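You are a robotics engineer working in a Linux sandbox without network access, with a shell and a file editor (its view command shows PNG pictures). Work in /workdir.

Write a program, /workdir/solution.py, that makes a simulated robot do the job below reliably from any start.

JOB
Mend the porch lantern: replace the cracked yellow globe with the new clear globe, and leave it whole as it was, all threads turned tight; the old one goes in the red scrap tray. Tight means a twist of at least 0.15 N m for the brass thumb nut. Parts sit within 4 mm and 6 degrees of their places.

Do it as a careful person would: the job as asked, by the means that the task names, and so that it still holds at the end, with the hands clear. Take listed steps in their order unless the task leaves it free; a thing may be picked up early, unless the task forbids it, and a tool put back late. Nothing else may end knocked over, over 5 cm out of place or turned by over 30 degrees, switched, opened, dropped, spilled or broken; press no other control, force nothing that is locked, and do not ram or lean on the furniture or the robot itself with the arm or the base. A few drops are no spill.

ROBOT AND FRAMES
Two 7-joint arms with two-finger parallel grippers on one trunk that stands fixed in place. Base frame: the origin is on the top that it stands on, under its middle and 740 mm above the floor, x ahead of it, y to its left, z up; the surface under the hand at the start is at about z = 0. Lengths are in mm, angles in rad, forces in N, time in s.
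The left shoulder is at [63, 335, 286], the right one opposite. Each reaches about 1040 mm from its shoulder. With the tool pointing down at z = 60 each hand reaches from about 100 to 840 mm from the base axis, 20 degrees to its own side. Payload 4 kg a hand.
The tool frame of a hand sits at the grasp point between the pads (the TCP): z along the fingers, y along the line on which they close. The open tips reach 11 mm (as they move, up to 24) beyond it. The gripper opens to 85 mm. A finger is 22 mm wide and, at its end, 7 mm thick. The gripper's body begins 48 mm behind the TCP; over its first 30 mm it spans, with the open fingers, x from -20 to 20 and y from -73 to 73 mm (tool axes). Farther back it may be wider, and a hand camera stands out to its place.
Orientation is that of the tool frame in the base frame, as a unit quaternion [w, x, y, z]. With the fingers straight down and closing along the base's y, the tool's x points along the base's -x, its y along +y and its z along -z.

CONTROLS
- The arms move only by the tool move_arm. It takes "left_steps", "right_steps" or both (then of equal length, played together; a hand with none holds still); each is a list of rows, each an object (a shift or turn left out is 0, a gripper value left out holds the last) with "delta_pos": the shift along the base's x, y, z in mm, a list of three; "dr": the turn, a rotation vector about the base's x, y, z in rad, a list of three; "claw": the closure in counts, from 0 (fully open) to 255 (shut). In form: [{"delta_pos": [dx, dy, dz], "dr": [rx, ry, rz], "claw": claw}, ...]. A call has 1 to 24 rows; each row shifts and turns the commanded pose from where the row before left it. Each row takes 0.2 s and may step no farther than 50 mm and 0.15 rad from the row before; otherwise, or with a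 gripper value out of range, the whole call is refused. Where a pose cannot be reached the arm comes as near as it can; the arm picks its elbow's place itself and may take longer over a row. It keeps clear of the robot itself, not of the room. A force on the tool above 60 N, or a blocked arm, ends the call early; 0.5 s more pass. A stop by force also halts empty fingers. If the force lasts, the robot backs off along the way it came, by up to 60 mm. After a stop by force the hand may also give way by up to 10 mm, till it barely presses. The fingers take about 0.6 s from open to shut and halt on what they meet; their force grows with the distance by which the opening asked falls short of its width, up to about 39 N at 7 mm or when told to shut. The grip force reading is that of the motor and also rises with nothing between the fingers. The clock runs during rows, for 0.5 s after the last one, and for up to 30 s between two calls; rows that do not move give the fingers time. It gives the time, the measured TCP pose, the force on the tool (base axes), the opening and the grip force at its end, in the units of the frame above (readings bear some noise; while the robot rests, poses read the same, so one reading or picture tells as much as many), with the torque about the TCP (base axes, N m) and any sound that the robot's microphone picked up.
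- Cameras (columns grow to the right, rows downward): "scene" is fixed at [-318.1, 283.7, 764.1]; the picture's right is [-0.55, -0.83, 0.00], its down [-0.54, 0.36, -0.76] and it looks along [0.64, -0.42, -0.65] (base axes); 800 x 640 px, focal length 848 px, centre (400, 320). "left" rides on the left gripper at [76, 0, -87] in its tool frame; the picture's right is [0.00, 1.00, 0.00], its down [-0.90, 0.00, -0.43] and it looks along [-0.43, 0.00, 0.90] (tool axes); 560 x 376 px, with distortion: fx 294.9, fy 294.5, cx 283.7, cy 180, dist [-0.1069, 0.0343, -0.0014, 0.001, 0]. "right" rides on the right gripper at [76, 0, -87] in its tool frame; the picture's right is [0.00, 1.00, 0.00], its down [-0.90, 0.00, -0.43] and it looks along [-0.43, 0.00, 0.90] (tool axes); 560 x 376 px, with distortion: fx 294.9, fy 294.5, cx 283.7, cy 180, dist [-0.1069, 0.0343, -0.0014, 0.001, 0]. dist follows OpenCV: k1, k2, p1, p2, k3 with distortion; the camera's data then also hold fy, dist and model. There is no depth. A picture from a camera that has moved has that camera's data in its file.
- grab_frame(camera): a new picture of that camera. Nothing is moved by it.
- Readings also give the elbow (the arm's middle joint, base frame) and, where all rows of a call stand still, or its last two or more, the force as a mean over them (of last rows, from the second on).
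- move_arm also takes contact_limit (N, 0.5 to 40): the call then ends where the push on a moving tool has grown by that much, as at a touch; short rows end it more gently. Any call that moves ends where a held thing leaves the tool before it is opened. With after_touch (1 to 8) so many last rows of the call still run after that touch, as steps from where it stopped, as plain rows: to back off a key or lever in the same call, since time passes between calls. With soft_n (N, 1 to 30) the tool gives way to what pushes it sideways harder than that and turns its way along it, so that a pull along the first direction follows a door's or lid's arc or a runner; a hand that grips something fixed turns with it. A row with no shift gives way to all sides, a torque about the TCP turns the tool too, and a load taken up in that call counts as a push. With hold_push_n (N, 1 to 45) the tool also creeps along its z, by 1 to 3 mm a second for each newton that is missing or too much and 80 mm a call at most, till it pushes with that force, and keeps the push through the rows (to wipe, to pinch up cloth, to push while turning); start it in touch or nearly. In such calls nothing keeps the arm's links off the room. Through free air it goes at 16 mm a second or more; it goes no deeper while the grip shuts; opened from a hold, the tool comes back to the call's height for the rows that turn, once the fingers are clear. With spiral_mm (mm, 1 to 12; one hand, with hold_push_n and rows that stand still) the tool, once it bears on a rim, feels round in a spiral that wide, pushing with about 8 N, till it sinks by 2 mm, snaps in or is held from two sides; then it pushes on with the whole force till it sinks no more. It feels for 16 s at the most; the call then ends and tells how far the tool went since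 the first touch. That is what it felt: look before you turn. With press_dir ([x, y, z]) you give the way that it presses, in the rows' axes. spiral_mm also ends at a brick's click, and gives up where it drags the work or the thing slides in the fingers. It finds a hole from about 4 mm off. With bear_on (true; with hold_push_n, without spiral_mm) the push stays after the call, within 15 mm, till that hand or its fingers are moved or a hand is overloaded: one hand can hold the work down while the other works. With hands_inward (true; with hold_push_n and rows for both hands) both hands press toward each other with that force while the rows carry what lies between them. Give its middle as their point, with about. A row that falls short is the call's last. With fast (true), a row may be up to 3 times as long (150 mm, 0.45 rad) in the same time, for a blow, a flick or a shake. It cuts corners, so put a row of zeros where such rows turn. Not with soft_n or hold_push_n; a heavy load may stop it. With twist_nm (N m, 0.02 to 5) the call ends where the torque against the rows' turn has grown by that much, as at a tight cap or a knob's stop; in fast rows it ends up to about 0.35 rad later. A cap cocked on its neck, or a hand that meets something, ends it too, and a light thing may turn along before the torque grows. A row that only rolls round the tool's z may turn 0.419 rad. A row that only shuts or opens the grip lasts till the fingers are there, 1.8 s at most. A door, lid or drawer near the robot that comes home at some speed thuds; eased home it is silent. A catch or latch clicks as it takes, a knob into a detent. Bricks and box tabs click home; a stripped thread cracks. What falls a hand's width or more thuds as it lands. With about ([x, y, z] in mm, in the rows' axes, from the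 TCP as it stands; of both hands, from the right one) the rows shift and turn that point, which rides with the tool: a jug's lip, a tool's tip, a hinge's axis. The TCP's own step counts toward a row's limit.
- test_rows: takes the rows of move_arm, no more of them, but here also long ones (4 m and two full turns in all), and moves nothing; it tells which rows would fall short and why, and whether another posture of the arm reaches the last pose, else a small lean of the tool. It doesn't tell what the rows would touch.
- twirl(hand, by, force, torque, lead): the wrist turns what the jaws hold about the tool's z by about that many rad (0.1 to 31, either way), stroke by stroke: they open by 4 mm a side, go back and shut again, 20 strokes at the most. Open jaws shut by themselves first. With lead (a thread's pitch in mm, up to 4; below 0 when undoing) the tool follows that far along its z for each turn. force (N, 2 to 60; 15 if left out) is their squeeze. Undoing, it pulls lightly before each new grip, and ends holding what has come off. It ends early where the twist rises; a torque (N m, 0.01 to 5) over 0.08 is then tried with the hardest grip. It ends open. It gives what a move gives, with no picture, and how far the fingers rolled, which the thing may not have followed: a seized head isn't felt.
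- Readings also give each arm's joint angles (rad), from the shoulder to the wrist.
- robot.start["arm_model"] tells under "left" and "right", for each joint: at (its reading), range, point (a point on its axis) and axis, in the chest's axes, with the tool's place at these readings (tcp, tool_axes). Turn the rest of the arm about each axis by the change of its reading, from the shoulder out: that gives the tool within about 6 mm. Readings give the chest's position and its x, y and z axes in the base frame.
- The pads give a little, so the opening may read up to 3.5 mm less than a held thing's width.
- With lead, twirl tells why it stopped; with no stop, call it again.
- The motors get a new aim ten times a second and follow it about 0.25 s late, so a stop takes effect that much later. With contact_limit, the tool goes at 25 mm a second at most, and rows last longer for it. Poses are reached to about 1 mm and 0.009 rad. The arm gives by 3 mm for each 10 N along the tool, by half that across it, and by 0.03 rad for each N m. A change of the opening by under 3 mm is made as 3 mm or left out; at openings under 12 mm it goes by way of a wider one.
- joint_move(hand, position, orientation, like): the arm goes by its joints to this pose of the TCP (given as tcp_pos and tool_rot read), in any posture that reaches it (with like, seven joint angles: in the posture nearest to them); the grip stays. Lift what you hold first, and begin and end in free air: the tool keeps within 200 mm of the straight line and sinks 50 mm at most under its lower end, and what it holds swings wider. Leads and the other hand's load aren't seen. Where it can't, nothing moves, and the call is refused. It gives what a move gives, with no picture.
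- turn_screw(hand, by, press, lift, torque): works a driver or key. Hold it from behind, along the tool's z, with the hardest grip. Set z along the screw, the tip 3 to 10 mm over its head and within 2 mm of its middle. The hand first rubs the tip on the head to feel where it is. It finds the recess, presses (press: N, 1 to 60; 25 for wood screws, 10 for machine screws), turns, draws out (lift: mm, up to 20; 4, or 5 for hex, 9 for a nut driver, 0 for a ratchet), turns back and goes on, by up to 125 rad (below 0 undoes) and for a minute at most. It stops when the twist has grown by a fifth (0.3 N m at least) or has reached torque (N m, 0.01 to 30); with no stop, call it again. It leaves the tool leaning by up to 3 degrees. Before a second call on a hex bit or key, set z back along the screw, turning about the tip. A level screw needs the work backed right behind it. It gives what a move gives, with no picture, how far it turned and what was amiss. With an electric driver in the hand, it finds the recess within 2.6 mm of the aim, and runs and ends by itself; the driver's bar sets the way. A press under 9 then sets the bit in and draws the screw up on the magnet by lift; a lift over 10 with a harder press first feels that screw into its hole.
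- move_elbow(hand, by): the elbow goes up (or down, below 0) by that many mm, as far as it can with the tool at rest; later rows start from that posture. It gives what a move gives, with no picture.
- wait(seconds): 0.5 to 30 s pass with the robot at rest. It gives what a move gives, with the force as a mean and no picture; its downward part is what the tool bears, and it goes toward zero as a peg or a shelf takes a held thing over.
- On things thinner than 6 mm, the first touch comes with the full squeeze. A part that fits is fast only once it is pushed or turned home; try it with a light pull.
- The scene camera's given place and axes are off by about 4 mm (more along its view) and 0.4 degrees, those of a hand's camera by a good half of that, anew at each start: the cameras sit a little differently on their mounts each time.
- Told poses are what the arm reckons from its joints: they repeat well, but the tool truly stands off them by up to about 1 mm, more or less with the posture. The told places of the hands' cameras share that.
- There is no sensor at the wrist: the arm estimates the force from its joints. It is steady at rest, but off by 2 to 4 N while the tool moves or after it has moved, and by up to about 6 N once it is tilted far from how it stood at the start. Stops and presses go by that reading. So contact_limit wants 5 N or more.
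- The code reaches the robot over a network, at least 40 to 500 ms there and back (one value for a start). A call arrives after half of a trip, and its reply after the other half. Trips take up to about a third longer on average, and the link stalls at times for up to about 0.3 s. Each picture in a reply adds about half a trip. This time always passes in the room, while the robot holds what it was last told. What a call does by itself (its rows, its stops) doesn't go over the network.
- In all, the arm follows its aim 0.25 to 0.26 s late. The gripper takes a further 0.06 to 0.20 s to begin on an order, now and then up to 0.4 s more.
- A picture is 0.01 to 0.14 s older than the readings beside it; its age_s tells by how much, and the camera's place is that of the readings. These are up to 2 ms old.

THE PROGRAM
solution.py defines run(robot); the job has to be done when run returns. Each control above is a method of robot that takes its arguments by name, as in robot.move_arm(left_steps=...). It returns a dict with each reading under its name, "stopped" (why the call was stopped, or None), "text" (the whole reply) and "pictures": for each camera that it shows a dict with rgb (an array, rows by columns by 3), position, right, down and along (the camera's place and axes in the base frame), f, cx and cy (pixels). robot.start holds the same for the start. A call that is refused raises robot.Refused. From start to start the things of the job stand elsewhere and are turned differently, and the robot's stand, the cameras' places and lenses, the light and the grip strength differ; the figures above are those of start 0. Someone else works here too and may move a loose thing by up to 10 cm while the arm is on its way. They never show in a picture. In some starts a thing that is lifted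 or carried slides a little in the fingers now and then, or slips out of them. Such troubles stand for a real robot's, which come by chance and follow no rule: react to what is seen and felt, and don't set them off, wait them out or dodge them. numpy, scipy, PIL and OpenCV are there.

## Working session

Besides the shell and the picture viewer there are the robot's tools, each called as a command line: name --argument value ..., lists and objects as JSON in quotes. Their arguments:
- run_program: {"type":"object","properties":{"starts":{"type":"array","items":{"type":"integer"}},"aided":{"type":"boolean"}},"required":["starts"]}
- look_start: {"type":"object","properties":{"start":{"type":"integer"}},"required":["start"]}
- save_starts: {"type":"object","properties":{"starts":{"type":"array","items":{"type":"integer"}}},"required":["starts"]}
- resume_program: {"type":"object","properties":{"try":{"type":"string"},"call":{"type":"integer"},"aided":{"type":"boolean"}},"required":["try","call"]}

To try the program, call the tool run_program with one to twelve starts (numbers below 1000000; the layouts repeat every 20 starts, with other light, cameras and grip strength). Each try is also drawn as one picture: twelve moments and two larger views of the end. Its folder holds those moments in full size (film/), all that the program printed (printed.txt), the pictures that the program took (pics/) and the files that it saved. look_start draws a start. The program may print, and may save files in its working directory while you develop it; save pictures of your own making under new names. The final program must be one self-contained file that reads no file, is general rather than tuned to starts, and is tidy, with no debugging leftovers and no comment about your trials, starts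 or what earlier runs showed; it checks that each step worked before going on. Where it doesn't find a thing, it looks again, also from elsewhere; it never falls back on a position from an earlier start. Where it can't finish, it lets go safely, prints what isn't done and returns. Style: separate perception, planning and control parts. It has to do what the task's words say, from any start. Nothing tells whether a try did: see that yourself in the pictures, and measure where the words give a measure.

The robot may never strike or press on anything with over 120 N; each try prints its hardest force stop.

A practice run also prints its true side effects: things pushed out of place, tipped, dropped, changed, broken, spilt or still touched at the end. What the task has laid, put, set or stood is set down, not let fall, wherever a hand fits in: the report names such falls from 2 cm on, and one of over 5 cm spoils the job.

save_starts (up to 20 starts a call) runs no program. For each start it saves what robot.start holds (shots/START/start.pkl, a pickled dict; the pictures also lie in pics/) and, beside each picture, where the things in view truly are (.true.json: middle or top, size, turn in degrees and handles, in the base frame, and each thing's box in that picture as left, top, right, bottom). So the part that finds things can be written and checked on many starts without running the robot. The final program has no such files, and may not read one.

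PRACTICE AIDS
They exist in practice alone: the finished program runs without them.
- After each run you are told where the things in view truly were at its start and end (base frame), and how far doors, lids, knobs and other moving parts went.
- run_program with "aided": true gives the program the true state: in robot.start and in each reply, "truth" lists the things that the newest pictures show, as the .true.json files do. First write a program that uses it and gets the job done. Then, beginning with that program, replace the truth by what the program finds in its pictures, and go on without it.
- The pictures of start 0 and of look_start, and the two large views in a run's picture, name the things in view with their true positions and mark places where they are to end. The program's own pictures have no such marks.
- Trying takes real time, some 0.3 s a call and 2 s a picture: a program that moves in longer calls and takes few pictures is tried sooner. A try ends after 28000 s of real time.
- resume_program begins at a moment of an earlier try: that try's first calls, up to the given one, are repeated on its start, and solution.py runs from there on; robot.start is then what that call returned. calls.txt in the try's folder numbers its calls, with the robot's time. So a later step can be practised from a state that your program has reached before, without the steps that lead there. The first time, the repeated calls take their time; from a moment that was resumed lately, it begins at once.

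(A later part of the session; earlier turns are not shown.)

```bash
cd /workdir && cat src/40_plan.py src/50_arm.py
```

```text
# ======================================================================================
# Planning
# ======================================================================================

@dataclass(frozen=True)
class Grip:
    tips: float             # the fingertips' height over the part's lowest point
    width: float
    squeeze: float = 0.0    # the opening asked
    lean: float = 0.0       # the tool's best lean
    slack: float = 3.0      # how far the opening may be off while the part is held

    @property
    def height(self):
        """The TCP's height over the part's lowest point."""
        return self.tips + tip_reach(self.width)

    @property
    def opening(self):
        return self.width + 20


GRIPS = {NUT: Grip(4, 26), HOOD: Grip(13, 44), REFLECTOR: Grip(9.5, 26),
         OLD_GLOBE: Grip(50, 56, 51.5), NEW_GLOBE: Grip(50, 56, 51.5)}
# A fallen part is taken with the hand leaning back, and righted by leaning it forward.
FALLEN_GRIPS = {NUT: Grip(2.5, 26, lean=-0.5, slack=7), REFLECTOR: Grip(3, 58.5, lean=-0.7),
                OLD_GLOBE: Grip(14, 56, 51.5, -0.5), NEW_GLOBE: Grip(14, 56, 51.5, -0.5)}
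LEANS = (-0.7, -0.5, -0.25, 0.0, 0.25, 0.5)
ASLANT = 0.35               # from this lean on, the camera does not see what is set down
MOST_LEAN = 1.2             # beyond it the wrist would meet the table
CLEAR_HEIGHT = 285.0        # nothing on the table stands as high
TRAVEL_HEIGHT = 355.0       # the TCP's height at which whatever is held passes over that
OVER_ROD = 200.0            # the height at which a part clears the lantern
LANTERN_HOVER = 250.0       # the TCP's height for a close look at the lantern


@dataclass
class Stance:
    """A pose of the tool for work at some place."""
    tcp: np.ndarray
    heading: float
    lean: float = 0.0
    cost: float = 0.0

    @property
    def axes(self):
        return pointing(self.heading, self.lean)


def hand_points(opening, lean):
    """Points on the hand in the tool's axes, in three shells: its skin and two margins.

    The margins are wider round a wrist that leans out over the table.
    """
    finger = opening / 2 + 11
    skin = [(x * depth, side * y, z) for side in (-1, 1) for x in (-1, 1)
            for depth, y, z in ((10, finger, 18), (10, finger + 6, -5), (14, 70, -30), (20, 73, -50),
                                (20, 73, -75))]
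    skin += [(48 * math.cos(a), 48 * math.sin(a), z) for a in np.arange(8) * math.tau / 8
             for z in (-95, -150, -200, -250, -300, -350)]
    skin += [(x, y, z) for x, z in ((70, -62), (100, -75), (100, -115)) for y in (-25, 0, 25)]
    skin = np.array(skin)
    outward = unit(skin * [1, 1, 0]) * (1 + abs(math.sin(lean)) * np.abs(skin[:, 2:]) / 130)
    return np.array([skin + margin * outward for margin in (3, 15, 32)])


def crowding(world, stance, opening, target):
    """How near the hand would come to things other than the target; infinite if it would touch."""
    points = stance.tcp + hand_points(opening, stance.lean) @ stance.axes.T
    known = np.zeros(points.shape[:2], bool)
    for body in world.bodies([*world.group(target), target]):
        known |= body.blocks(points)
    if known[0].any():
        return math.inf
    # Room that no camera has seen is most likely taken where it stands on more such room.
    columns = points.reshape(-1, 1, 3) * [1, 1, 0] + np.outer(np.linspace(15, 255, 7), UP)
    towering = world.room.unseen(columns).mean(axis=1).reshape(known.shape) ** 4
    counts = np.linalg.norm((points - stance.tcp)[..., :2], axis=-1) > 62
    counts &= points[..., 2] < CLEAR_HEIGHT
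    doubtful = (world.room.unseen(points) & counts) + 3.0 * known
    return float(doubtful.sum(axis=1) @ [1.0, 0.3, 0.1] + (towering * counts).sum(axis=1) @ [3, 2.5, 1])


def ranked(world, arm, stances, opening, target, roll):
    """The stances that the arm can take, those first that have room and are near the wrist's roll."""
    fit_ones = [s for s in stances if all(arm.posture(s.tcp + lift * UP, s.axes) for lift in (0, 90))]
    for stance in fit_ones:
        stance.cost += crowding(world, stance, opening, target)
        stance.cost += 0.7 * abs(wrap(stance.heading - arm.bearing(stance.tcp)) - roll)
        wrist = stance.tcp - arm.wrist * stance.axes[:, 2]
        stance.cost += max(0, arm.shoulder[0] + 30 - wrist[0]) / 10
    return sorted((s for s in fit_ones if s.cost < 45), key=lambda s: s.cost)


def headings_at(arm, point):
    return arm.bearing(point) + np.arange(-11, 12) * 0.25


def grip_for(body):
    return (FALLEN_GRIPS if body.quarters else GRIPS)[body.shape]


def grasp(body, heading, lean, cost=0.0):
    """The stance that brings the pads to the body's sides."""
    grip = grip_for(body)
    tips = np.array([*body.middle[:2], body.bottom + grip.tips + 11 * abs(math.sin(lean))])
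    tips += 1.5 * pointing(heading)[:, 0] * (body.quarters > 0)
    tcp = tips - tip_reach(grip.width) * pointing(heading, lean)[:, 2]
    return Stance(tcp, heading, lean, cost + (25 if body.quarters else 60) * abs(lean - grip.lean))


def grasps(world, arm, part, roll):
    """The stances for taking a part, the best first.

    One on its side is taken along its axis. The nut may also be taken askew, to move it elsewhere.
    """
    body = world.body(part)
    choices = [(heading, 0) for heading in headings_at(arm, body.middle)]
    if body.quarters == 1 and part.hollow:
        choices = [(body.yaw, 0), (body.yaw + math.pi, 0)]
    elif body.quarters == 1:
        choices = [(body.yaw + k * 0.2, abs(k) if abs(k) < 2 else 22) for k in range(-15, 16)]
    stances = [grasp(body, heading, lean, cost) for heading, cost in choices
               for lean in ([0.0] if part in world.mounted else LEANS)]
    return ranked(world, arm, stances, grip_for(body).opening, part, roll)


def placings(world, arm, hold, point, target, lean=None):
    """The stances for resting the held part on a point, the best first."""
    lean = hold.lean if lean is None else lean
    stances = [Stance(hold.tool_pose(point, heading, lean)[0], heading, lean)
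               for heading in headings_at(arm, point)]
    return ranked(world, arm, stances, hold.grip.opening, target, arm.roll)


def nearest_upright(hold):
    """The lean that sets the held part down as near to upright as the wrist allows, and its rest."""
    for quarters in hold.shape.rests:
        lean = hold.lean - quarters * QUARTER
        if lean < MOST_LEAN + hold.shape.rights_from:
            return min(lean, MOST_LEAN), quarters
    raise Trouble(f"the {hold.shape.name} cannot be set down as it is held")


def strain(arm, tcp):
    """How awkward it is for the arm to work at this point with the fingers down."""
    if not all(arm.posture(tcp + lift * UP, pointing(arm.bearing(tcp))) for lift in (0, 90)):
        return 1000.0
    out = math.dist(tcp[:2], arm.shoulder[:2])
    return abs(out - 400) + 6 * max(0, 290 - out)


def overhead(arm, point, heading, lean):
    """The pose for travel over a point; leaning less, or drawn aside, where the arm needs that."""
    tcp = np.array([*point[:2], TRAVEL_HEIGHT])
    outward = pointing(arm.bearing(point))[:, 0]
    choices = [(tcp + distance * outward, pointing(heading, share * lean))
               for distance in sorted(range(-300, 200, 10), key=abs) for share in (1, 0.7, 0.4, 0)]
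    return next((pose for pose in choices if arm.posture(*pose)), choices[0])


def free_spots(world, arm, near):
    """Bare places on the table, each with a cost that is low near this point and handy to the arm."""
    marks = np.arange(-480, 481, 20.0)
    spots = np.array([(near[0] + x, near[1] + y, 0.0) for x in marks for y in marks])

    def free_share(rings, witnesses):
        points = np.vstack([standing(HOOD, (0, 0)).ring(r, z, 24)[0] for r, z in rings])
        return (world.room.witnesses(spots[:, None] + points) > witnesses - 0.5).mean(axis=1)

    def distance(xy):
        return np.linalg.norm(spots[:, :2] - xy[:2], axis=1)

    disc, chimney = [(r, 0) for r in (15, 40, 65, 90)], [(100, z) for z in (80, 160, 240)]
    bare = (free_share(disc, 1) + free_share(disc, 2)) / 2
    cost = distance(near) + 3000 * (1 - bare) + 1000 * (1 - free_share(chimney, 1))
    usable = (bare > 0.8) & (spots[:, 0] > arm.shoulder[0]) & (distance(arm.shoulder) > 280)
    usable &= distance(arm.rest_place * [1, -1, 0]) > 260
    for body in world.bodies():
        usable &= body.gap(spots + UP) > (125 if body.shape.height > 40 else 85)
    for fixture in world.fixtures:
        usable &= distance(fixture) > 180
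    cost[usable] += [strain(arm, spot + 20 * UP) / 2 for spot in spots[usable]]
    # The floor may look like the table, so keep to the part that is known to carry things.
    carried = np.vstack([world.fixtures, *(body.foot[:2] for body in world.bodies())])
    beyond = spots[:, :2] - np.clip(spots[:, :2], carried.min(axis=0), carried.max(axis=0))
    cost += np.abs(beyond) @ [8.0, 1.5]
    while usable.any():
        best = np.argmin(np.where(usable, cost, math.inf))
        usable &= distance(spots[best]) > 70
        yield spots[best], cost[best] / 80


def parkings(world, arm, hold):
    """Free spots for the held part, each with its stances, the best first."""
    lean, _ = nearest_upright(hold)
    by_lantern = world.knows(BASE) and abs(lean) < ASLANT
    near = world.body(BASE).foot if by_lantern else arm.shoulder + [340, 0, 0]
    choices = []
    for spot, cost in itertools.islice(free_spots(world, arm, near), 30):
        if stances := placings(world, arm, hold, spot, hold.shape, lean):
            choices.append((cost + stances[0].cost, spot, stances))
    return [(spot, stances) for _, spot, stances in sorted(choices, key=lambda choice: choice[0])]


# ======================================================================================
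# Control
# ======================================================================================

class Link:
    """The robot with its newest readings."""

    def __init__(self, robot):
        self.robot = robot
        self.readings = robot.start

    def call(self, control, **arguments):
        try:
            reply = getattr(self.robot, control)(**arguments)
        except self.robot.Refused as refusal:
            raise Refusal(f"{control} was refused: {refusal}") from refusal
        if "left_tcp_pos" in reply:
            self.readings = reply
        return reply


class Arm:
    """One arm with its gripper and camera."""

    STICTION = np.array([0.8, 0.8, 0.3])    # how far the tool may stick off its aim
    GIVE = 0.35                             # mm for each newton along the tool

    def __init__(self, link, hand, model):
        self.link, self.hand = link, hand
        points = np.array(model["point"])
        self.shoulder = np.array([*points[0, :2], link.readings["chest position"][2]])
        self.upper_arm = np.linalg.norm(points[3] - points[1])
        self.forearm = np.linalg.norm(points[5] - points[3])
        self.wrist = np.linalg.norm(model["tcp"] - points[5])
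        self.limits = np.array(model["range"]) + [0.07, -0.07]
        self.sense = -round(model["axis"][0][2])    # the arms are mirror images
        self.rest_place = self.shoulder + [220, math.copysign(140, self.shoulder[1]), 190]
        self.camera_offset, self.calibrated = np.zeros(3), False
        self.aim, self.aim_axes = self.tcp, self.axes

    def reading(self, name):
        return np.array(self.link.readings[f"{self.hand}_{name}"], float)

    @property
    def tcp(self):
        return self.reading("tcp_pos")

    @property
    def axes(self):
        return Rotation.from_quat(np.roll(self.reading("tool_rot"), -1)).as_matrix()

    @property
    def opening(self):
        return float(self.reading("opening"))

    @property
    def heading(self):
        return math.atan2(self.aim_axes[0, 1], -self.aim_axes[1, 1])

    @property
    def lean(self):
        return math.asin(np.clip(self.aim_axes[2, 0], -1, 1))

    @property
    def roll(self):
        """The heading, counted from the bearing."""
        return wrap(self.heading - self.bearing(self.aim))

    def bearing(self, point):
        return math.atan2(point[1] - self.shoulder[1], point[0] - self.shoulder[0])

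    def on_way_to(self, goal, share):
        """A point on the arc round the shoulder along which the TCP would go to the goal."""
        ends = [(self.bearing(p), math.dist(p[:2], self.shoulder[:2]), p[2]) for p in (self.aim, goal)]
        bearing, out, height = np.array([1 - share, share]) @ ends
        return np.array([*self.shoulder[:2] + out * pointing(bearing)[:2, 0], height])

    def posture(self, tcp, axes):
        """The joint angles with the elbow straight up, or None."""
        wrist = tcp - self.wrist * axes[:, 2]
        out, rise = math.dist(wrist[:2], self.shoulder[:2]), wrist[2] - self.shoulder[2]
        a, b = self.upper_arm, self.forearm
        cosine = (out * out + rise * rise - a * a - b * b) / (2 * a * b)
        if not -1 < cosine < math.cos(0.35) or out < 200 or math.dist(tcp[:2], self.shoulder[:2]) < 110:
            return None
        bearing, elbow = self.bearing(wrist), math.acos(cosine)
        shoulder = math.atan2(out, rise) - math.atan2(b * math.sin(elbow), a + b * cosine)
        hand = turn([0, -shoulder - elbow, 0]) @ turn(-bearing * UP) @ axes
        twist = wrap(2 * math.atan2(hand[1, 2], hand[0, 2])) / 2
        hand = turn(-twist * UP) @ hand
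        bend, roll = math.atan2(hand[0, 2], hand[2, 2]), math.atan2(-hand[1, 0], -hand[1, 1])
        angles = [-self.sense * bearing, shoulder, 0, elbow, self.sense * twist, bend, self.sense * roll]
        return angles if ((self.limits[:, 0] < angles) & (angles < self.limits[:, 1])).all() else None

    def look(self):
        picture = self.link.call("grab_frame", camera=self.hand)["pictures"][self.hand]
        return View(picture, self.camera_offset, [Fingers(self.tcp, self.axes, self.opening)])

    def holds(self, grip):
        """Whether the opening fits the part; the pads give by about a millimetre."""
        return abs(self.opening + 1 - grip.width) < grip.slack

    def play(self, rows, **options):
        """Play rows and keep track of the commanded pose. Tells whether they were stopped."""
        for first in range(0, len(rows), 24):
            part = rows[first:first + 24]
            reply = self.link.call("move_arm", **{f"{self.hand}_steps": part}, **options)
            for row in part:
                self.aim = self.aim + row.get("delta_pos", 0)
                self.aim_axes = turn(row.get("dr", [0, 0, 0])) @ self.aim_axes
            self.aim = np.clip(self.aim, self.tcp - self.STICTION, self.tcp + self.STICTION)
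            lag = Rotation.from_matrix(self.axes @ self.aim_axes.T).as_rotvec()
            if np.linalg.norm(lag) > 0.03:
                self.aim_axes = turn(lag * UP if math.hypot(*lag[:2]) < 0.03 else lag) @ self.aim_axes
            if reply["stopped"]:
                return True
        self.aim[2] -= self.GIVE * options.get("hold_push_n", 0)
        return False

    def rows_to(self, tcp, axes=None, stride=45.0):
        shift = np.asarray(tcp, float) - self.aim
        spin = np.zeros(3) if axes is None else Rotation.from_matrix(axes @ self.aim_axes.T).as_rotvec()
        count = max(1, math.ceil(np.linalg.norm(shift) / stride), math.ceil(np.linalg.norm(spin) / 0.14))
        return [{"delta_pos": (shift / count).tolist(), "dr": (spin / count).tolist()}] * count

    def rows_round(self, angle, stride=0.41):
        """Rows that roll the tool, counterclockwise as seen from behind it."""
        count = max(1, math.ceil(abs(angle) / stride))
        return [{"dr": (-self.aim_axes[:, 2] * angle / count).tolist()}] * count

    @staticmethod
    def claw(opening):
        return {"claw": int(np.clip(round((85.2 - opening) / 0.334), 0, 255))}

    def set_opening(self, opening):
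        self.play([self.claw(opening)])

    def can_reach(self, tcp, axes):
        """Whether the straight way there is clear of the robot itself."""
        reply = self.link.call("test_rows", **{f"{self.hand}_steps": self.rows_to(tcp, axes, 100)})
        return "would fall short" not in reply["text"]

    def move(self, tcp, axes=None, stride=45.0, opening=None):
        """Go straight there through free air."""
        claw = {} if opening is None else self.claw(opening)
        for _ in range(2):
            if self.play([{**row, **claw} for row in self.rows_to(tcp, axes, stride)]):
                raise Trouble(f"the {self.hand} hand was stopped ({self.link.readings['stopped']})")
            if math.dist(self.tcp, tcp) < 3:
                return
        raise OutOfReach(f"the {self.hand} hand did not get to {np.round(tcp)}")

    def rise(self, height, stride=45.0):
        if self.tcp[2] < height - 2:
            self.move(np.array([*self.aim[:2], height]), stride=stride)

    def climb(self):
        """Go up to the height for travel; where the way up is barred, toward the table's middle."""
        if self.tcp[2] > TRAVEL_HEIGHT - 10:
            return
        inward = unit(np.array([330, self.shoulder[1] / 2, self.aim[2]]) - self.aim)
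        choices = [overhead(self, self.aim + step * inward, self.heading, self.lean)
                   for step in (0, 50, 120)]
        self.move(*next((pose for pose in choices if self.can_reach(*pose)), choices[0]))

    def centre(self, xy, tolerance=0.45):
        """Take out the sideways error that friction in the joints leaves."""
        for _ in range(3):
            miss = np.append(xy - self.tcp[:2], 0)
            if np.linalg.norm(miss) < tolerance:
                break
            self.play([{"delta_pos": (miss * (0.55 if np.linalg.norm(miss) < 1.5 else 0.8)).tolist()}])

    def lower(self, height):
        """Go down till the height is reached or the tool touches. Tells whether it touched."""
        return self.play(self.rows_to([*self.aim[:2], height], stride=10), contact_limit=6.0)

    def feel_for_hole(self):
        self.play([{"delta_pos": [0, 0, 0]}] * 2, hold_push_n=8.0, spiral_mm=3.5, press_dir=[0, 0, -1])

    def screw(self, angle, push, torque=None, stride=0.41):
        """Turn what the fingers hold while pressing on it. Tells how far it went and if it stopped."""
        before = self.heading
        options = {"twist_nm": torque} if torque else {}
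        stopped = self.play(self.rows_round(angle, stride), hold_push_n=push, **options)
        turned = angle / 2 + wrap(self.heading - before - angle / 2)
        return abs(turned), stopped

    def jump(self, tcp, axes):
        """Go there by the joints, into the posture with the elbow up."""
        like = self.posture(tcp, axes)
        if like is None:
            raise OutOfReach(f"the {self.hand} hand cannot reach {np.round(tcp)}")
        orientation = np.roll(Rotation.from_matrix(axes).as_quat(), 1).tolist()
        for share in (0, 1 / 3, 1 / 2, 1):
            try:
                reply = self.link.call("joint_move", hand=self.hand, position=[float(v) for v in tcp],
                                       orientation=orientation, like=[float(v) for v in like])
                break
            except Refusal:
                self.ease_toward(tcp, axes, share)
        else:
            return
        self.aim, self.aim_axes = np.array(tcp, float), axes
        if reply["stopped"] or math.dist(self.tcp, tcp) > 7:
            self.aim, self.aim_axes = self.tcp, self.axes
            raise Trouble(f"the {self.hand} hand was stopped ({reply['stopped']})")

    def ease_toward(self, tcp, axes, share):
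        """Where the joints find no way: raise the elbow and go a share of the way by rows."""
        with contextlib.suppress(Refusal):
            self.link.call("move_elbow", hand=self.hand, by=300)
        point = self.on_way_to(tcp, share)
        goal_roll = wrap(math.atan2(axes[0, 1], -axes[1, 1]) - self.bearing(tcp))
        ends = [(self.roll, self.lean), (goal_roll, math.asin(axes[2, 0]))]
        roll, lean = np.array([1 - share, share]) @ ends
        self.move(point, pointing(self.bearing(point) + roll, lean))

    def rest(self):
        """Go out of the way, with the camera looking over the table."""
        if math.dist(self.tcp, self.rest_place) > 10:
            self.jump(self.rest_place, pointing(math.copysign(1.25, self.shoulder[1])))

    def make_way(self):
        """Hold the hand high up, so that the other one can work below it."""
        aloft = self.shoulder + [510, math.copysign(110, self.shoulder[1]), 500]
        if math.dist(self.tcp, aloft) > 10:
            self.jump(aloft, pointing(self.bearing(aloft), 1.4))
```

```bash
cd /workdir && cat src/60_job.py
```

```text
class Job:
    """The steps of the job, each with its checks."""

    STROKE = 5.4            # one turn of the wrist, centred on the arm's bearing
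    PUSH = 12.0             # presses the lantern on the table so that it does not turn along
    TORQUE = 0.3            # twice what counts as tight
    # The foot's height from which a part has to be exactly over the rod, and how high over its
    # seat it may seem to stop when it is home.
    THREADING = {NEW_GLOBE: (88, 4.5), REFLECTOR: (178, 4.5), HOOD: (166, 4.5), NUT: (186, 7.7)}

    def __init__(self, robot):
        self.link = Link(robot)
        self.arms = [Arm(self.link, hand, robot.start["arm_model"][hand]) for hand in ("left", "right")]
        self.world = World(np.array([(0, 0), *(arm.shoulder[:2] for arm in self.arms)]))
        self.arm = None         # the arm at work
        self.hold = None
        self.fitted = set()     # the parts that have been put back and checked
        self.regrips = 0        # how often the nut has been taken anew
        self.misses = 0         # how often in a row the fingers have missed

    # ---- Getting about ----

    def held(self):
        return [self.hold.placed(self.arm.tcp, self.arm.axes)] if self.hold else []

    def use(self, arm):
        if arm is not self.arm:
            self.rest()
            self.arm = arm

    def rest(self):
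        if self.arm and math.dist(self.arm.tcp, self.arm.rest_place) > 10:
            self.arm.climb()
            self.arm.rest()

    def travel(self, point, heading, lean=0.0):
        """Go to above a point, high enough to pass over everything on the way."""
        arm = self.arm
        goal, axes = overhead(arm, point, heading, lean)
        for other in self.arms:
            nearness = min(math.dist(other.rest_place[:2], (goal - back * axes[:, 2])[:2])
                           for back in (0, arm.wrist))
            if other is not arm and nearness < 240:
                other.make_way()
        arm.climb()
        if math.dist(goal, arm.aim) > 40 or np.abs(axes - arm.aim_axes).max() > 0.1:
            arm.jump(goal, axes)

    def go_over(self, stances):
        """Travel to above the first of the stances that the arm can go down into."""
        tried = []
        for stance in stances:
            if len(tried) < 4 and all(np.abs(stance.axes - other.axes).max() > 0.4 for other in tried):
                tried.append(stance)
                with contextlib.suppress(OutOfReach):
                    self.travel(stance.tcp, stance.heading, stance.lean)
                    if self.arm.can_reach(stance.tcp, stance.axes):
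                        return stance
        raise OutOfReach(f"the {self.arm.hand} hand has no room there")

    # ---- Finding things ----

    def overview(self):
        """Views of the whole table, from both hands at rest and from the scene camera."""
        self.rest()
        for arm in self.arms:
            arm.rest()
        scene = self.link.call("grab_frame", camera="scene")["pictures"]["scene"]
        return [View(scene)] + [arm.look() for arm in self.arms]

    def outlooks(self):
        """Ever new sets of views: the overview first, then from above one place after another."""
        yield self.overview()
        for y in (-150, 150, -400, 400):
            if not self.hold:
                self.use(min(self.arms, key=lambda arm: abs(arm.shoulder[1] - y)))
            views = []
            for roll in (-0.8, 0.8):
                self.travel(np.array([330, y, 0]), self.arm.bearing((330, y)) + roll)
                views.append(self.arm.look())
            yield views

    def find(self, *shapes):
        """Make sure that the places of these things are known."""
        outlooks = self.outlooks()
        while missing := [shape for shape in shapes if not self.world.knows(shape)]:
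            views = next(outlooks, None)
            if views is None:
                raise Trouble(f"the {missing[0].name} is nowhere to be seen")
            for shape in missing:
                if not self.world.knows(shape):
                    self.world.discover(views, shape)

    def survey(self):
        views = self.overview()
        for view in views + [View(self.link.robot.start["pictures"][arm.hand]) for arm in self.arms]:
            self.world.room.add(view)
        for shape in (BASE, TRAY, NEW_GLOBE):
            self.world.discover(views, shape)
        self.find(BASE, TRAY, NEW_GLOBE)

    def still_there(self, shape, reach, view=None):
        """Look at a thing anew. Tells whether it is within reach of where it was, and rests alike."""
        before = self.world.body(shape)
        if not self.world.track(view or self.arm.look(), shape, reach, self.held()):
            return False
        now = self.world.body(shape)
        alike = before.axis @ now.axis
        return (math.dist(before.middle, now.middle) < 1.5 * reach
                and (abs(alike) if shape.hollow else alike) > 0.95)

    def approach(self, shape, plan, opening=None):
        """Come over a thing, looking twice on the way down, since it may have been moved.

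        The plan gives the stances for the work there, from where the thing is thought to be.
        """
        arm = self.arm
        for _ in range(5):
            self.find(shape)
            self.use(arm)
            place = self.world.body(shape).middle
            heading = next((s.heading for s in plan() if not s.lean), arm.bearing(place))
            self.travel(place, heading)
            if not self.still_there(shape, 22):
                continue
            stance = self.go_over(plan())
            hover = LANTERN_HOVER if self.world.group(shape)[0] is BASE else stance.tcp[2] + 65
            hover += 55 * (shape is TRAY)
            arm.move(np.array([*stance.tcp[:2], hover]), stance.axes, opening=opening)
            if self.still_there(shape, 7):
                return stance
        raise Trouble(f"the {shape.name} does not stay where it is seen")

    def over_lantern(self, roll):
        """The stance just above the rod, with the wrist at this roll."""
        place = self.world.body(BASE).foot + LANTERN_HOVER * UP
        return [Stance(place, self.arm.bearing(place) + roll)]

    def calibrate(self):
        """Find how the hand's camera sits, from two opposite looks at the lantern."""
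        arm, world, sightings = self.arm, self.world, []
        self.approach(BASE, lambda: self.over_lantern(math.pi - self.STROKE / 2), 60)
        group = world.group(BASE)
        for second in (False, True):
            if second:
                arm.jump(arm.aim, pointing(arm.heading - math.pi))
            view = arm.look()
            found, rating = fit(view, [world.body(shape) for shape in group],
                                shifts(*np.diag([11, 11, 7])), world.bodies(group))
            if rating < World.SURE:
                raise Trouble("the lantern is not clear in the picture")
            sightings.append((found[0].foot, view.axes))
        xy, offset = camera_error(sightings)
        if np.linalg.norm(offset) > 10:
            raise Trouble("two looks at the lantern do not agree")
        world.put(standing(BASE, xy))
        arm.camera_offset, arm.calibrated = offset, True

    # ---- Taking and putting ----

    def shut(self, part, grip, rows=()):
        self.arm.play([*rows, self.arm.claw(grip.squeeze)])
        self.misses = 0 if self.arm.holds(grip) else self.misses + 1
        if self.misses:
            raise Trouble(f"the fingers did not close on the {part.name}")

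    def reach_for(self, part, roll=None):
        """Bring the open fingers down round a part and close them; on the rod, at this roll.

        Tells how much higher than thought the part is.
        """
        arm, world = self.arm, self.world

        def plan():
            if roll is not None:
                return self.over_lantern(roll)
            return grasps(world, arm, part, self.STROKE / 2 if part is NUT else 0.0)

        stance = self.approach(part, plan, grip_for(world.body(part)).opening)
        body = world.body(part)
        if body.quarters == 1:
            # Go by the axis as it is now seen; the pads then turn it along the hand's heading.
            stance.heading += np.clip(wrap(2 * (body.yaw - stance.heading)) / 2, -0.15, 0.15)
            world.put(resting(part, body.middle, 1, stance.heading))
        stance, grip = grasp(body, stance.heading, stance.lean), grip_for(body)
        top = max(body.middle[2] * 2 - body.bottom, BASE.height * (part in world.mounted))
        arm.move(np.array([*stance.tcp[:2], top + 32]), stance.axes, opening=grip.opening)
        higher = 0.0
        if arm.lower(stance.tcp[2]) and (early := arm.tcp[2] - stance.tcp[2]) > 2.5:
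            # A part with a brim may have fallen on something; it is taken where the tips meet it.
            if part not in world.fallen & {HOOD, REFLECTOR} or early > 28:
                raise Trouble(f"the fingers met something beside the {part.name}")
            arm.rise(arm.tcp[2] + 6)
            higher = early + 6
        arm.centre(stance.tcp[:2], 0.8)
        self.shut(part, grip)
        return higher

    def take_hold(self, part, higher=0.0):
        body = self.world.body(part).shifted(higher * UP)
        self.hold = Hold(body, grip_for(body), self.arm.tcp, self.arm.axes)
        self.world.remove(part)

    def pick(self, part):
        on_lantern = part in self.world.mounted
        if part is NUT and on_lantern:
            self.unscrew()
        else:
            self.take_hold(part, self.reach_for(part))
        self.arm.rise(self.hold.grip.height + (OVER_ROD if on_lantern else 30), stride=12)
        self.check_hold()

    def check_hold(self):
        if not self.arm.holds(self.hold.grip):
            raise Trouble(f"the {self.hold.shape.name} has left the fingers")

    def look_at_hold(self):
        """Look how the part sits in the fingers. Gives the view and whether the part has slid."""
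        self.check_hold()
        view = self.arm.look()
        return view, self.hold.follow(view, self.arm.tcp, self.arm.axes)

    def let_go(self, hover):
        grip, self.hold = self.hold.grip, None
        self.arm.set_opening(grip.opening)
        self.arm.rise(self.arm.tcp[2] + 12, stride=6)
        self.arm.rise(hover)

    def set_down(self, point):
        """From above it, rest the held part on this point and see that it stays there."""
        arm, part = self.arm, self.hold.shape
        self.look_at_hold()
        lean, quarters = nearest_upright(self.hold)
        tcp, axes = self.hold.tool_pose(point, arm.heading, lean)
        arm.move(tcp + (45 if point[2] else 25) * UP, axes)
        for _ in range(2):
            touched = arm.lower(tcp[2] - 14)
            self.check_hold()
            if arm.tcp[2] < tcp[2] + 2.5:
                break
        if not touched or arm.tcp[2] > tcp[2] + 14:
            raise Trouble(f"the {part.name} did not meet the surface where it should")
        self.world.put(resting(part, point, quarters, arm.heading))
        self.let_go(tcp[2] + 65)
        if abs(lean) > ASLANT:
            self.world.fallen.add(part)
        elif not self.world.track(arm.look(), part, 12):
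            raise Trouble(f"the {part.name} is not seen where it was put")

    def park(self):
        """Set the held part down on a free place, as near to upright as can be."""
        for spot, stances in parkings(self.world, self.arm, self.hold):
            try:
                self.go_over(stance for stance in stances if stance.cost < stances[0].cost + 5)
            except OutOfReach:
                continue
            return self.set_down(spot)
        raise Trouble("there is no free place on the table")

    def scrap(self):
        def floor():
            return self.world.body(TRAY).foot + TRAY_FLOOR * UP

        self.approach(TRAY, lambda: placings(self.world, self.arm, self.hold, floor(), TRAY))
        self.set_down(floor())

    def aim_at_rod(self, heading):
        """Hover with the held part over the rod, and see how both stand."""
        arm, part = self.arm, self.hold.shape
        aside = pointing(heading)[:, 0] * (-40 if part is HOOD else 0)
        for _ in range(4):
            arm.move(*self.hold.tool_pose(self.world.body(BASE).foot + OVER_ROD * UP + aside, heading))
            view, slid = self.look_at_hold()
            if slid and part is NUT and self.regrips < 2:
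                self.regrips += 1
                raise Trouble("the nut has slid in the fingers")
            if self.still_there(BASE, 7, view):
                arm.move(*self.hold.tool_pose(self.world.body(BASE).foot + (OVER_ROD - 6) * UP, heading))
                return
            if not self.world.knows(BASE):
                break
        raise Trouble("the lantern is not where it was")

    def mount(self):
        """Slide the held part down over the rod till it is home."""
        arm, world, part = self.arm, self.world, self.hold.shape
        narrow, play = self.THREADING[part]
        self.find(BASE)
        if part is NUT:
            stances = self.over_lantern(self.STROKE / 2)
        else:
            stances = placings(world, arm, self.hold, world.body(BASE).foot + SEAT[part] * UP, BASE)
        heading = self.go_over(stances).heading
        for _ in range(2 if part is NUT else 3):
            self.aim_at_rod(heading)
            tcp, _ = self.hold.tool_pose(world.body(BASE).foot + SEAT[part] * UP, heading)
            if not arm.lower(tcp[2] - SEAT[part] + narrow):
                arm.centre(tcp[:2])
            touched = arm.lower(tcp[2] - 5)
            for _ in range(2):
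                self.check_hold()
                if touched and arm.tcp[2] > tcp[2] + play:
                    arm.feel_for_hole()
            self.check_hold()
            if touched and arm.tcp[2] < tcp[2] + play:
                break
            arm.rise(tcp[2] - SEAT[part] + OVER_ROD, stride=12)
        else:
            raise Trouble(f"the {part.name} does not go over the rod")
        if part is NUT:
            self.hold = None
            world.mount(NUT, THREAD_START - SEAT[NUT])
            return self.screw_on()
        world.mount(part)
        self.let_go(LANTERN_HOVER)
        self.check_fitted(part)

    def check_fitted(self, part):
        view = self.arm.look()
        if not (self.still_there(BASE, 7, view) and self.world.shows(view, part)):
            raise Trouble(f"the {part.name} is not seen on its seat")
        self.fitted.add(part)

    # ---- The thread ----

    def regrip_nut(self, roll):
        """Open a little, roll the wrist back to this angle from the bearing and take the nut anew."""
        arm, grip = self.arm, GRIPS[NUT]
        tcp = self.world.body(NUT).foot + grip.height * UP
        rows = arm.rows_to(tcp + 1.5 * UP) + arm.rows_round(roll - arm.roll)
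        if arm.play([arm.claw(grip.width + 10), *rows]):
            raise Trouble("the hand met something beside the nut")
        self.shut(NUT, grip, arm.rows_to(tcp))

    def turn_nut(self, angle, torque=None, stride=0.41):
        turned, stopped = self.arm.screw(angle, self.PUSH, torque, stride)
        rise = self.world.rise + math.copysign(turned, angle) / math.tau * THREAD_PITCH
        self.world.rise = float(np.clip(rise, 0, THREAD_START - SEAT[NUT]))
        return turned, stopped

    def unscrew(self):
        """Turn the nut off its thread and end holding it."""
        self.reach_for(NUT, -self.STROKE / 2)
        to_go = (THREAD_START - SEAT[NUT] - self.world.rise) / THREAD_PITCH * math.tau
        if to_go < 1 and self.nut_comes_off():
            return
        for _ in range(14):
            to_go -= self.turn_nut(self.STROKE)[0]
            if to_go < -3.5 and self.nut_comes_off():
                return
            self.regrip_nut(-self.STROKE / 2)
        raise Trouble("the nut does not come off")

    def nut_comes_off(self):
        """Lift the nut a little and see whether the lantern stays behind."""
        arm, hood = self.arm, self.world.body(HOOD)
        low, rise = arm.tcp[2], self.world.rise
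        self.take_hold(NUT)
        arm.rise(low + 9, stride=4)
        self.check_hold()
        spans = shifts([4, 0, 0], [0, 4, 0], [0, 0, 6])
        (seen,), _ = fit(arm.look(), [hood.shifted(4 * UP)], spans, self.held())
        if seen.foot[2] < hood.foot[2] + 4:
            return True
        arm.lower(low)
        self.hold = None
        self.world.mount(NUT, rise)
        return False

    def screw_on(self):
        """Run the nut, held on the rod, down its thread and turn it tight."""
        for _ in range(16):
            stopped = self.turn_nut(-self.STROKE, self.TORQUE)[1]
            if stopped and all(self.nut_resists(roll) for roll in (1.0, -0.4)):
                if self.world.rise < 2:
                    break
                # It binds too early, so it sits askew: back it off and begin anew.
                self.regrip_nut(-self.STROKE / 2)
                self.turn_nut(self.STROKE)
            self.regrip_nut(self.STROKE / 2)
        else:
            raise Trouble("the nut does not come tight")
        self.world.rise = 0.0
        self.arm.set_opening(GRIPS[NUT].opening)
        self.arm.rise(LANTERN_HOVER, stride=15)
        self.check_fitted(NUT)

    def nut_resists(self, roll):
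        """Whether the nut takes the full torque once more, slowly and in a fresh grip at this roll."""
        self.regrip_nut(roll)
        return self.turn_nut(-0.6, self.TORQUE, stride=0.04)[1]

    # ---- The order of things ----

    def is_done(self, part, goal):
        if goal is BASE:
            return part in self.fitted
        return part in self.world.loose and self.world.in_tray(part) == (goal is TRAY)

    def work_point(self, part, goal):
        """About where the TCP has to go to bring a part to the tray or to the lantern."""
        height = GRIPS[part].height + (0 if goal is TRAY else SEAT[part])
        return self.world.body(goal or BASE).foot + height * UP

    def handiest_arm(self, part, goal):
        body = self.world.body(part)

        def cost(arm):
            stances = grasps(self.world, arm, part, 0.0)
            if not stances:
                return math.inf
            taking = min(strain(arm, body.middle + 20 * UP), 500) + 10 * stances[0].cost
            return max(taking, strain(arm, self.work_point(part, goal))) + 120 * (arm is not self.arm)

        costs = [cost(arm) for arm in self.arms]
        if math.isinf(min(costs)):
            self.world.rule_out(self.world.group(part)[0])
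            raise Trouble(f"no hand gets at the {part.name}")
        return self.arms[np.argmin(costs)]

    def attempt(self, part, goal):
        """One try at bringing a part to the lantern, to the tray or, with no goal, aside."""
        if not self.hold:
            self.find(BASE, part, goal or BASE)
            if self.is_done(part, goal):
                return None
            self.use(self.handiest_arm(part, goal))
            if not self.arm.calibrated:
                self.calibrate()
            if part is NUT and goal is BASE and part in self.world.mounted:
                self.reach_for(NUT, self.STROKE / 2)
                return self.screw_on()
            self.pick(part)
        # A part that is held aslant, or by an arm that falls short of the goal, is parked first.
        aslant = abs(self.hold.lean) > (0.1 if part is NUT else ASLANT)
        if goal is None or aslant or strain(self.arm, self.work_point(part, goal)) >= 1000:
            return self.park()
        return self.mount() if goal is BASE else self.scrap()

    def recover(self, part):
        """Get the hand free after a step has failed, and see what has become of the part."""
        arm, world = self.arm or self.arms[0], self.world
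        self.use(arm)
        world.fallen.add(part)
        if self.hold and arm.holds(self.hold.grip):
            arm.rise(OVER_ROD + self.hold.grip.height, stride=12)
            self.park()
            return
        lost, self.hold = self.hold, None
        at_rod = world.knows(BASE) and math.dist(arm.tcp[:2], world.body(BASE).foot[:2]) < 60
        arm.set_opening(max(arm.opening, GRIPS[part].opening))
        arm.rise(min(arm.tcp[2] + 40, CLEAR_HEIGHT), stride=12)
        arm.climb()
        if self.misses > 1:
            self.misses = 0
            world.rule_out(part)
            return
        if at_rod and part in world.mounted and part is not NUT:
            world.remove(part)
        if world.knows(BASE) and not world.knows(part) and (at_rod or not lost):
            self.travel(world.body(BASE).foot, arm.bearing(world.body(BASE).foot))
            arm.move(world.body(BASE).foot + (LANTERN_HOVER + 15) * UP)
            world.discover_on_rod(arm.look(), part)

    def bring(self, part, goal):
        self.misses = 0
        for _ in range(12):
            try:
                self.attempt(part, goal)
            except Trouble as trouble:
                print(f"Trying again: {trouble}.")
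                try:
                    self.recover(part)
                except Trouble as further:
                    print(f"Also, {further}.")
            if self.is_done(part, goal):
                return
        raise Trouble(f"the {part.name} could not be brought to its place")

    def stand_down(self):
        """Set down whatever is still held and take the hands away."""
        steps = [lambda: self.hold and self.recover(self.hold.shape), self.rest]
        for step in steps + [arm.rest for arm in self.arms]:
            try:
                step()
            except Trouble as trouble:
                print(f"While standing down, {trouble}.")


STEPS = [
    ("undo the thumb nut", NUT, None),
    ("take off the hood", HOOD, None),
    ("take off the reflector", REFLECTOR, None),
    ("put the cracked globe in the scrap tray", OLD_GLOBE, TRAY),
    ("put on the clear globe", NEW_GLOBE, BASE),
    ("put the reflector back", REFLECTOR, BASE),
    ("put the hood back", HOOD, BASE),
    ("screw the thumb nut tight", NUT, BASE),
]


def run(robot):
    job, steps = Job(robot), list(STEPS)
    try:
        job.survey()
        while steps:
            job.bring(*steps[0][1:])
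            steps.pop(0)
        print("The lantern is mended.")
    except Trouble as trouble:
        print(f"Stopped: {trouble}. Not done: {'; '.join(step[0] for step in steps)}.")
    job.stand_down()
```

```bash
cd /workdir && cat dev/log.py && cat dev/x3.py && cat dev/lib.py && cat dev/pv.py && cat dev/seg.sh dev/ctx.sh dev/ed.py && ls runs | tail -14
```

```text
import pickle as _pk, time as _tm, traceback as _tb
_t0=_tm.time(); TR={}; _n=[0,0]; _f=open('log.txt','w')
def LOG(*a): print(*a,file=_f,flush=True)
_SH={'lantern base':'base','lantern reflector':'refl','brass thumb nut':'nut','lantern hood':'hood','clear globe':'new','cracked yellow globe':'old','red scrap tray':'tray'}
_last={}
def tr():
    out=[]
    for n,t in TR.items():
        if 'centre' in t and 'leaflet' not in n:
            s='%s%s/%d/%d'%(_SH.get(n,n),str([int(v) for v in t['centre']]).replace(' ',''),t['yaw'],t['tilt'])
            if _last.get(n)!=s: out.append(s); _last[n]=s
    return ' '.join(out)
def _v(x,n=1): return str(np.round(np.asarray(x,float),n).tolist()).replace(' ','')
_call=Link.call
def _logged(self,control,**a):
    _n[1]+=1
    try: r=_call(self,control,**a)
    except Trouble as e: LOG('#%d'%_n[1],e,{k:_v(v,2) for k,v in a.items() if k in('position','like')}); raise
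    for t in r.get('truth') or []: TR[t['name']]=t
    if control=='grab_frame':
        c=a['camera']; p=dict(r['pictures'][c]); p['truth']=r.get('truth'); s=self.readings
        if c!='scene':
            p.update(tcp=np.array(s[c+'_tcp_pos']),R=Rotation.from_quat(np.roll(s[c+'_tool_rot'],-1)).as_matrix(),opening=s[c+'_opening'])
            p['offset']=[x.camera_offset for x in _J[0].arms if x.hand==c][0]
        _pk.dump(p,open('p%03d.pkl'%_n[1],'wb')); LOG('#%d P%s'%(_n[1],c[0]),tr())
    elif control=='test_rows':
        if 'would fall short' in r['text']: LOG('#%d test'%_n[1],r['text'][:200])
    else:
        h=a.get('hand') or ('left' if 'left_steps' in a else 'right')
        R=Rotation.from_quat(np.roll(r[h+'_tool_rot'],-1)).as_matrix()
        ex=[l[:230] for l in r['text'].split('\n') if l and not l.startswith(('time_s','left_','right_','chest')) and 'joints allow' not in l]
        ex=[l.replace('the force on the tool changed by as much as was asked','TOUCH').replace('the torque grew by the amount asked','TWIST').split('; the commanded')[0].replace('stopped in row ','r').replace(' (left hand):','').replace(' (right hand):','') for l in ex]
        o=' '.join('%s=%s'%(k[:2],v) for k,v in a.items() if k not in('left_steps','right_steps','hand','position','orientation','like','press_dir'))
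        t=math.degrees(math.hypot(*R[:2,2]))
        LOG('#%d %.0fs %s%s'%(_n[1],r['time_s'],h[0],control[0]),_v(r[h+'_tcp_pos']),'h%.2f'%math.atan2(R[1,0],R[0,0])+(' t%.0f'%t if t>1 else ''),'F'+_v(r[h+'_force'],0).replace('.0',''),'T%.2f'%r[h+'_torque'][2],'o%.1f/%d'%(r[h+'_opening'],round(r[h+'_finger_force'])),'q%.1f,%.1f e%d'%(r[h+'_joint angles'][2],r[h+'_joint angles'][6],r[h+'_elbow'][2]),o,'; '.join(ex))
    return r
Link.call=_logged
_J=[]
def _wrap(cls,name,show):
    f=getattr(cls,name)
    def g(self,*a,**k):
        r=f(self,*a,**k); show(self,r,*a); return r
    setattr(cls,name,g)
_wrap(Job,'__init__',lambda s,r,*a:_J.append(s))
_wrap(Job,'calibrate',lambda s,r:LOG('  CAL',_v(s.world.body(BASE).foot),_v(s.arm.camera_offset)))
_wrap(Job,'bring',lambda s,r,p,g:LOG('== DONE',p.name,g and g.name,'real %d'%(_tm.time()-_t0)))
_wrap(Hold,'__init__',lambda s,r,*a:LOG('  HOLD',_v(s.part.foot),'lean %.2f'%s.lean))
_wrap(Hold,'follow',lambda s,r,*a:LOG('  FOLLOW',r,_v(s.part.foot),'tilt %.0f'%math.degrees(math.asin(s.part.axis[0])),_fits[-2:]))
_fits=[]
_fit=fit
def fit(*a,**k):
    r=_fit(*a,**k); _fits.append(round(r[1],2)); return r
_sight=sight; _depth=[0]
def sight(view,bodies,reach,others=(),fallen=False):
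    r=_sight(view,bodies,reach,others,fallen); b=r[0][0]
    if not _depth[0]: LOG('  see',b.shape.name,_v(b.middle if b.quarters else b.foot),'%.2f'%r[1],'Q%d y%.2f'%(b.quarters,math.atan2(b.axis[1],b.axis[0])) if b.quarters else '')
    return r
_search=search
def search(views,bodies,reach,others=(),fallen=False):
    _depth[0]+=1; r=_search(views,bodies,reach,others,fallen); _depth[0]-=1
    LOG('  search',bodies[0].shape.name,[(_v(b[0].middle[:2],0),b[0].quarters,round(s,2)) for b,s in r[:3]]); return r
_wrap(World,"discover_on_rod",lambda s,r,v,p:LOG("  ONROD",p.name,p in s.mounted,round(s.rise,1),_fits[-1]))
_wrap(Job,'go_over',lambda s,r,st:LOG('  STANCE',_v(r.tcp),'h%.2f l%.2f c%.1f'%(r.heading,r.lean,r.cost)))
_print=print
def print(*a,**k):
    _print(*a,**k)
    if 'file' not in k: LOG('!!',*a)
# the whole job with forced drops
_pick=Job.pick; _left={}
def pick(self,part):
    _pick(self,part); key=(part,part in self.fitted or NEW_GLOBE in self.fitted or part is NEW_GLOBE)
    if _left.get(key,0)>0:
        _left[key]-=1; A=self.arm; g=self.hold.grip; rng=_left['rng']
        h=rng.uniform(40,250) if part is not NEW_GLOBE else rng.uniform(30,160)
        A.rise(h+g.height); mode=rng.choice(['up','up','side'])
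        d=15*UP if mode=='up' else unit(np.array([300,A.shoulder[1]*0.3,A.aim[2]])+rng.normal(size=3)*[40,40,0]-A.aim)*14
        rows=[{'delta_pos':d.tolist()} for _ in range(4)]; rows[1].update(A.claw(g.width+6))
        LOG('DROP',part.name,'from',_v(A.tcp),mode); A.play(rows); raise Trouble('forced drop')
Job.pick=pick
_run=run
def run(robot):
    rng=np.random.default_rng(int(abs(robot.start['left_tcp_pos'][0])*10)); _left['rng']=rng
    keys=[(NUT,False),(HOOD,False),(REFLECTOR,False),(OLD_GLOBE,False),(NEW_GLOBE,True),(REFLECTOR,True),(HOOD,True),(NUT,True)]
    for k,p in zip(keys,(0.5,0.4,0.4,0.5,0.7,0.25,0.25,0.8)): _left[k]=int(rng.random()<p)
    try: _run(robot)
    except Exception: LOG(_tb.format_exc()); _print(_tb.format_exc()[-600:])
import glob,pickle
src=''.join(open(f).read() for f in sorted(glob.glob('/workdir/src/*.py')))
exec(compile(src,'sol','exec'))
def loadv(f,offset=(0,0,0)):
    p=pickle.load(open(f,'rb'))
    bl=[Fingers(p['tcp'],p['R'],p['opening'])] if 'tcp' in p else []
    v=View(p,offset,bl); v.p=p; v.T={t['name']:t for t in (p.get('truth') or [])}
    return v
def draw(v,bodies,others=(),half=None,out=360,label=''):
    m=Match(v,bodies,others,bodies[0].foot); uv=v.project(m.points)
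    if len(uv)==0: uv=v.project(bodies[0].foot[None])
    c=(uv.min(0)+uv.max(0))/2; half=half or max(20,(uv.max(0)-uv.min(0)).max()*0.62); s=out/2/half
    A=np.array([[s,0,out/2-s*c[0]],[0,s,out/2-s*c[1]]],float)
    im=cv2.warpAffine(np.ascontiguousarray(v.p['rgb']),A,(out,out),flags=cv2.INTER_CUBIC)
    for q in (uv-c)*s+out/2: cv2.circle(im,(int(q[0]*8),int(q[1]*8)),8,(255,0,255),-1,cv2.LINE_AA,3)
    cv2.putText(im,label,(4,14),0,0.45,(255,255,0),1,cv2.LINE_AA)
    return im
def sheet(ims,cols,f='/workdir/viz/a.png'):
    while len(ims)%cols: ims.append(np.zeros_like(ims[0]))
    cv2.imwrite(f,np.vstack([np.hstack(ims[i:i+cols]) for i in range(0,len(ims),cols)])[...,::-1])
import sys; exec(open('/workdir/dev/lib.py').read())
ims=[]
for a in sys.argv[2:]:
    d,n=a.split(':'); f=glob.glob('/workdir/runs/%s/p%03d.pkl'%(d.replace('/','_start'),int(n)))[0]
    im=pickle.load(open(f,'rb'))['rgb']; im=cv2.resize(im,(560,376),interpolation=cv2.INTER_AREA) if im.shape[0]!=376 else im.copy()
    cv2.putText(im,a,(4,14),0,0.5,(255,255,0),1,cv2.LINE_AA); ims.append(im)
sheet(ims,int(sys.argv[1]))
#!/bin/bash
# seg.sh run/start from to [grep]
sed -n "$2,$3p" /workdir/runs/${1/\//_start}/log.txt | grep -E "${4:-.}" | sed -E 's/ F\[/ [/; s/ T-?[0-9.]+ / /; s/ q-?[0-9.]+,-?[0-9.]+ e[0-9]+//; s/brass thumb //g; s/ [0-9]+s / /; s/  *$//' | cut -c1-${W:-150}
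#!/bin/bash
# ctx.sh run/start pattern before after [nth]
L=/workdir/runs/${1/\//_start}/log.txt; n=$(grep -n "$2" $L | sed -n "${5:-1}p" | cut -d: -f1); echo "--- $1"; sed -n "$((n-$3>0?n-$3:1)),$((n+$4))p" $L | sed 's/ F\[/ [/; s/  *$//' | cut -c1-${W:-170}
def sub(f,a,b):
    f='/workdir/src/'+f; s=open(f).read(); assert s.count(a)==1,(f,s.count(a),a); open(f,'w').write(s.replace(a,b))
def cut(f,a,b,new):
    f='/workdir/src/'+f; s=open(f).read(); i=s.index(a); j=s.index(b,i); open(f,'w').write(s[:i]+new+s[j:])
012_start6
012_start8
013_start61
013_start62
013_start63
013_start64
013_start67
013_start69
013_start70
013_start73
013_start74
013_start76
013_start77
013_start79
```

```bash
cd /workdir && f=runs/013_start79/log.txt; grep -n "lantern" $f | tail -40 | cut -c1-220
```

```text
6:  search lantern [('[157.0,-14.0]', 0, 0.66), ('[105.0,-132.0]', 0, 0.22), ('[436.0,-225.0]', 0, 0.21)]
11:  see lantern [153.6,-10.6,0.0] 0.60 
15:  see lantern [153.7,-10.3,0.0] 0.62 
22:  see lantern [154.2,-11.3,0.0] 0.60 
26:  see lantern [154.8,-11.6,0.0] 0.66 
75:  see lantern [154.1,-12.0,0.0] 0.66 
80:  see lantern [153.9,-12.1,0.0] 0.68 
102:  see lantern [153.7,-12.4,0.0] 0.72 
106:  see lantern [154.1,-12.4,0.0] 0.74 
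125:  see lantern [154.2,-11.7,0.0] 0.71 
129:  see lantern [153.6,-11.9,0.0] 0.73 
151:  see lantern [153.9,-12.6,0.0] 0.69 
155:  see lantern [154.1,-12.6,0.0] 0.73 
174:  see lantern [153.1,-12.1,0.0] 0.69 
178:  see lantern [153.0,-12.3,0.0] 0.71 
295:  see lantern [154.1,-11.9,0.0] 0.77 
303:  see lantern [153.8,-12.5,0.0] 0.79 
305:== DONE clear globe lantern real 3326
325:  see lantern [154.2,-12.3,0.0] 0.74 
333:  see lantern [153.9,-12.3,0.0] 0.77 
335:== DONE reflector lantern real 3482
355:  see lantern [154.2,-11.9,0.0] 0.51 
356:  search lantern [('[4.0,-106.0]', 0, 0.6), ('[-12.0,47.0]', 0, 0.19), ('[113.0,-180.0]', 0, 0.14)]
360:  see lantern [-3.6,-98.1,0.0] 0.04 
361:  search lantern [('[-138.0,-207.0]', 0, 0.67), ('[47.0,-264.0]', 0, 0.23), ('[-38.0,-270.0]', 0, 0.18)]
365:  see lantern [-140.9,-209.8,0.0] 0.16 
366:  search lantern [('[-284.0,-304.0]', 0, 0.65), ('[-112.0,-289.0]', 0, 0.3), ('[-263.0,-154.0]', 0, 0.18)]
```

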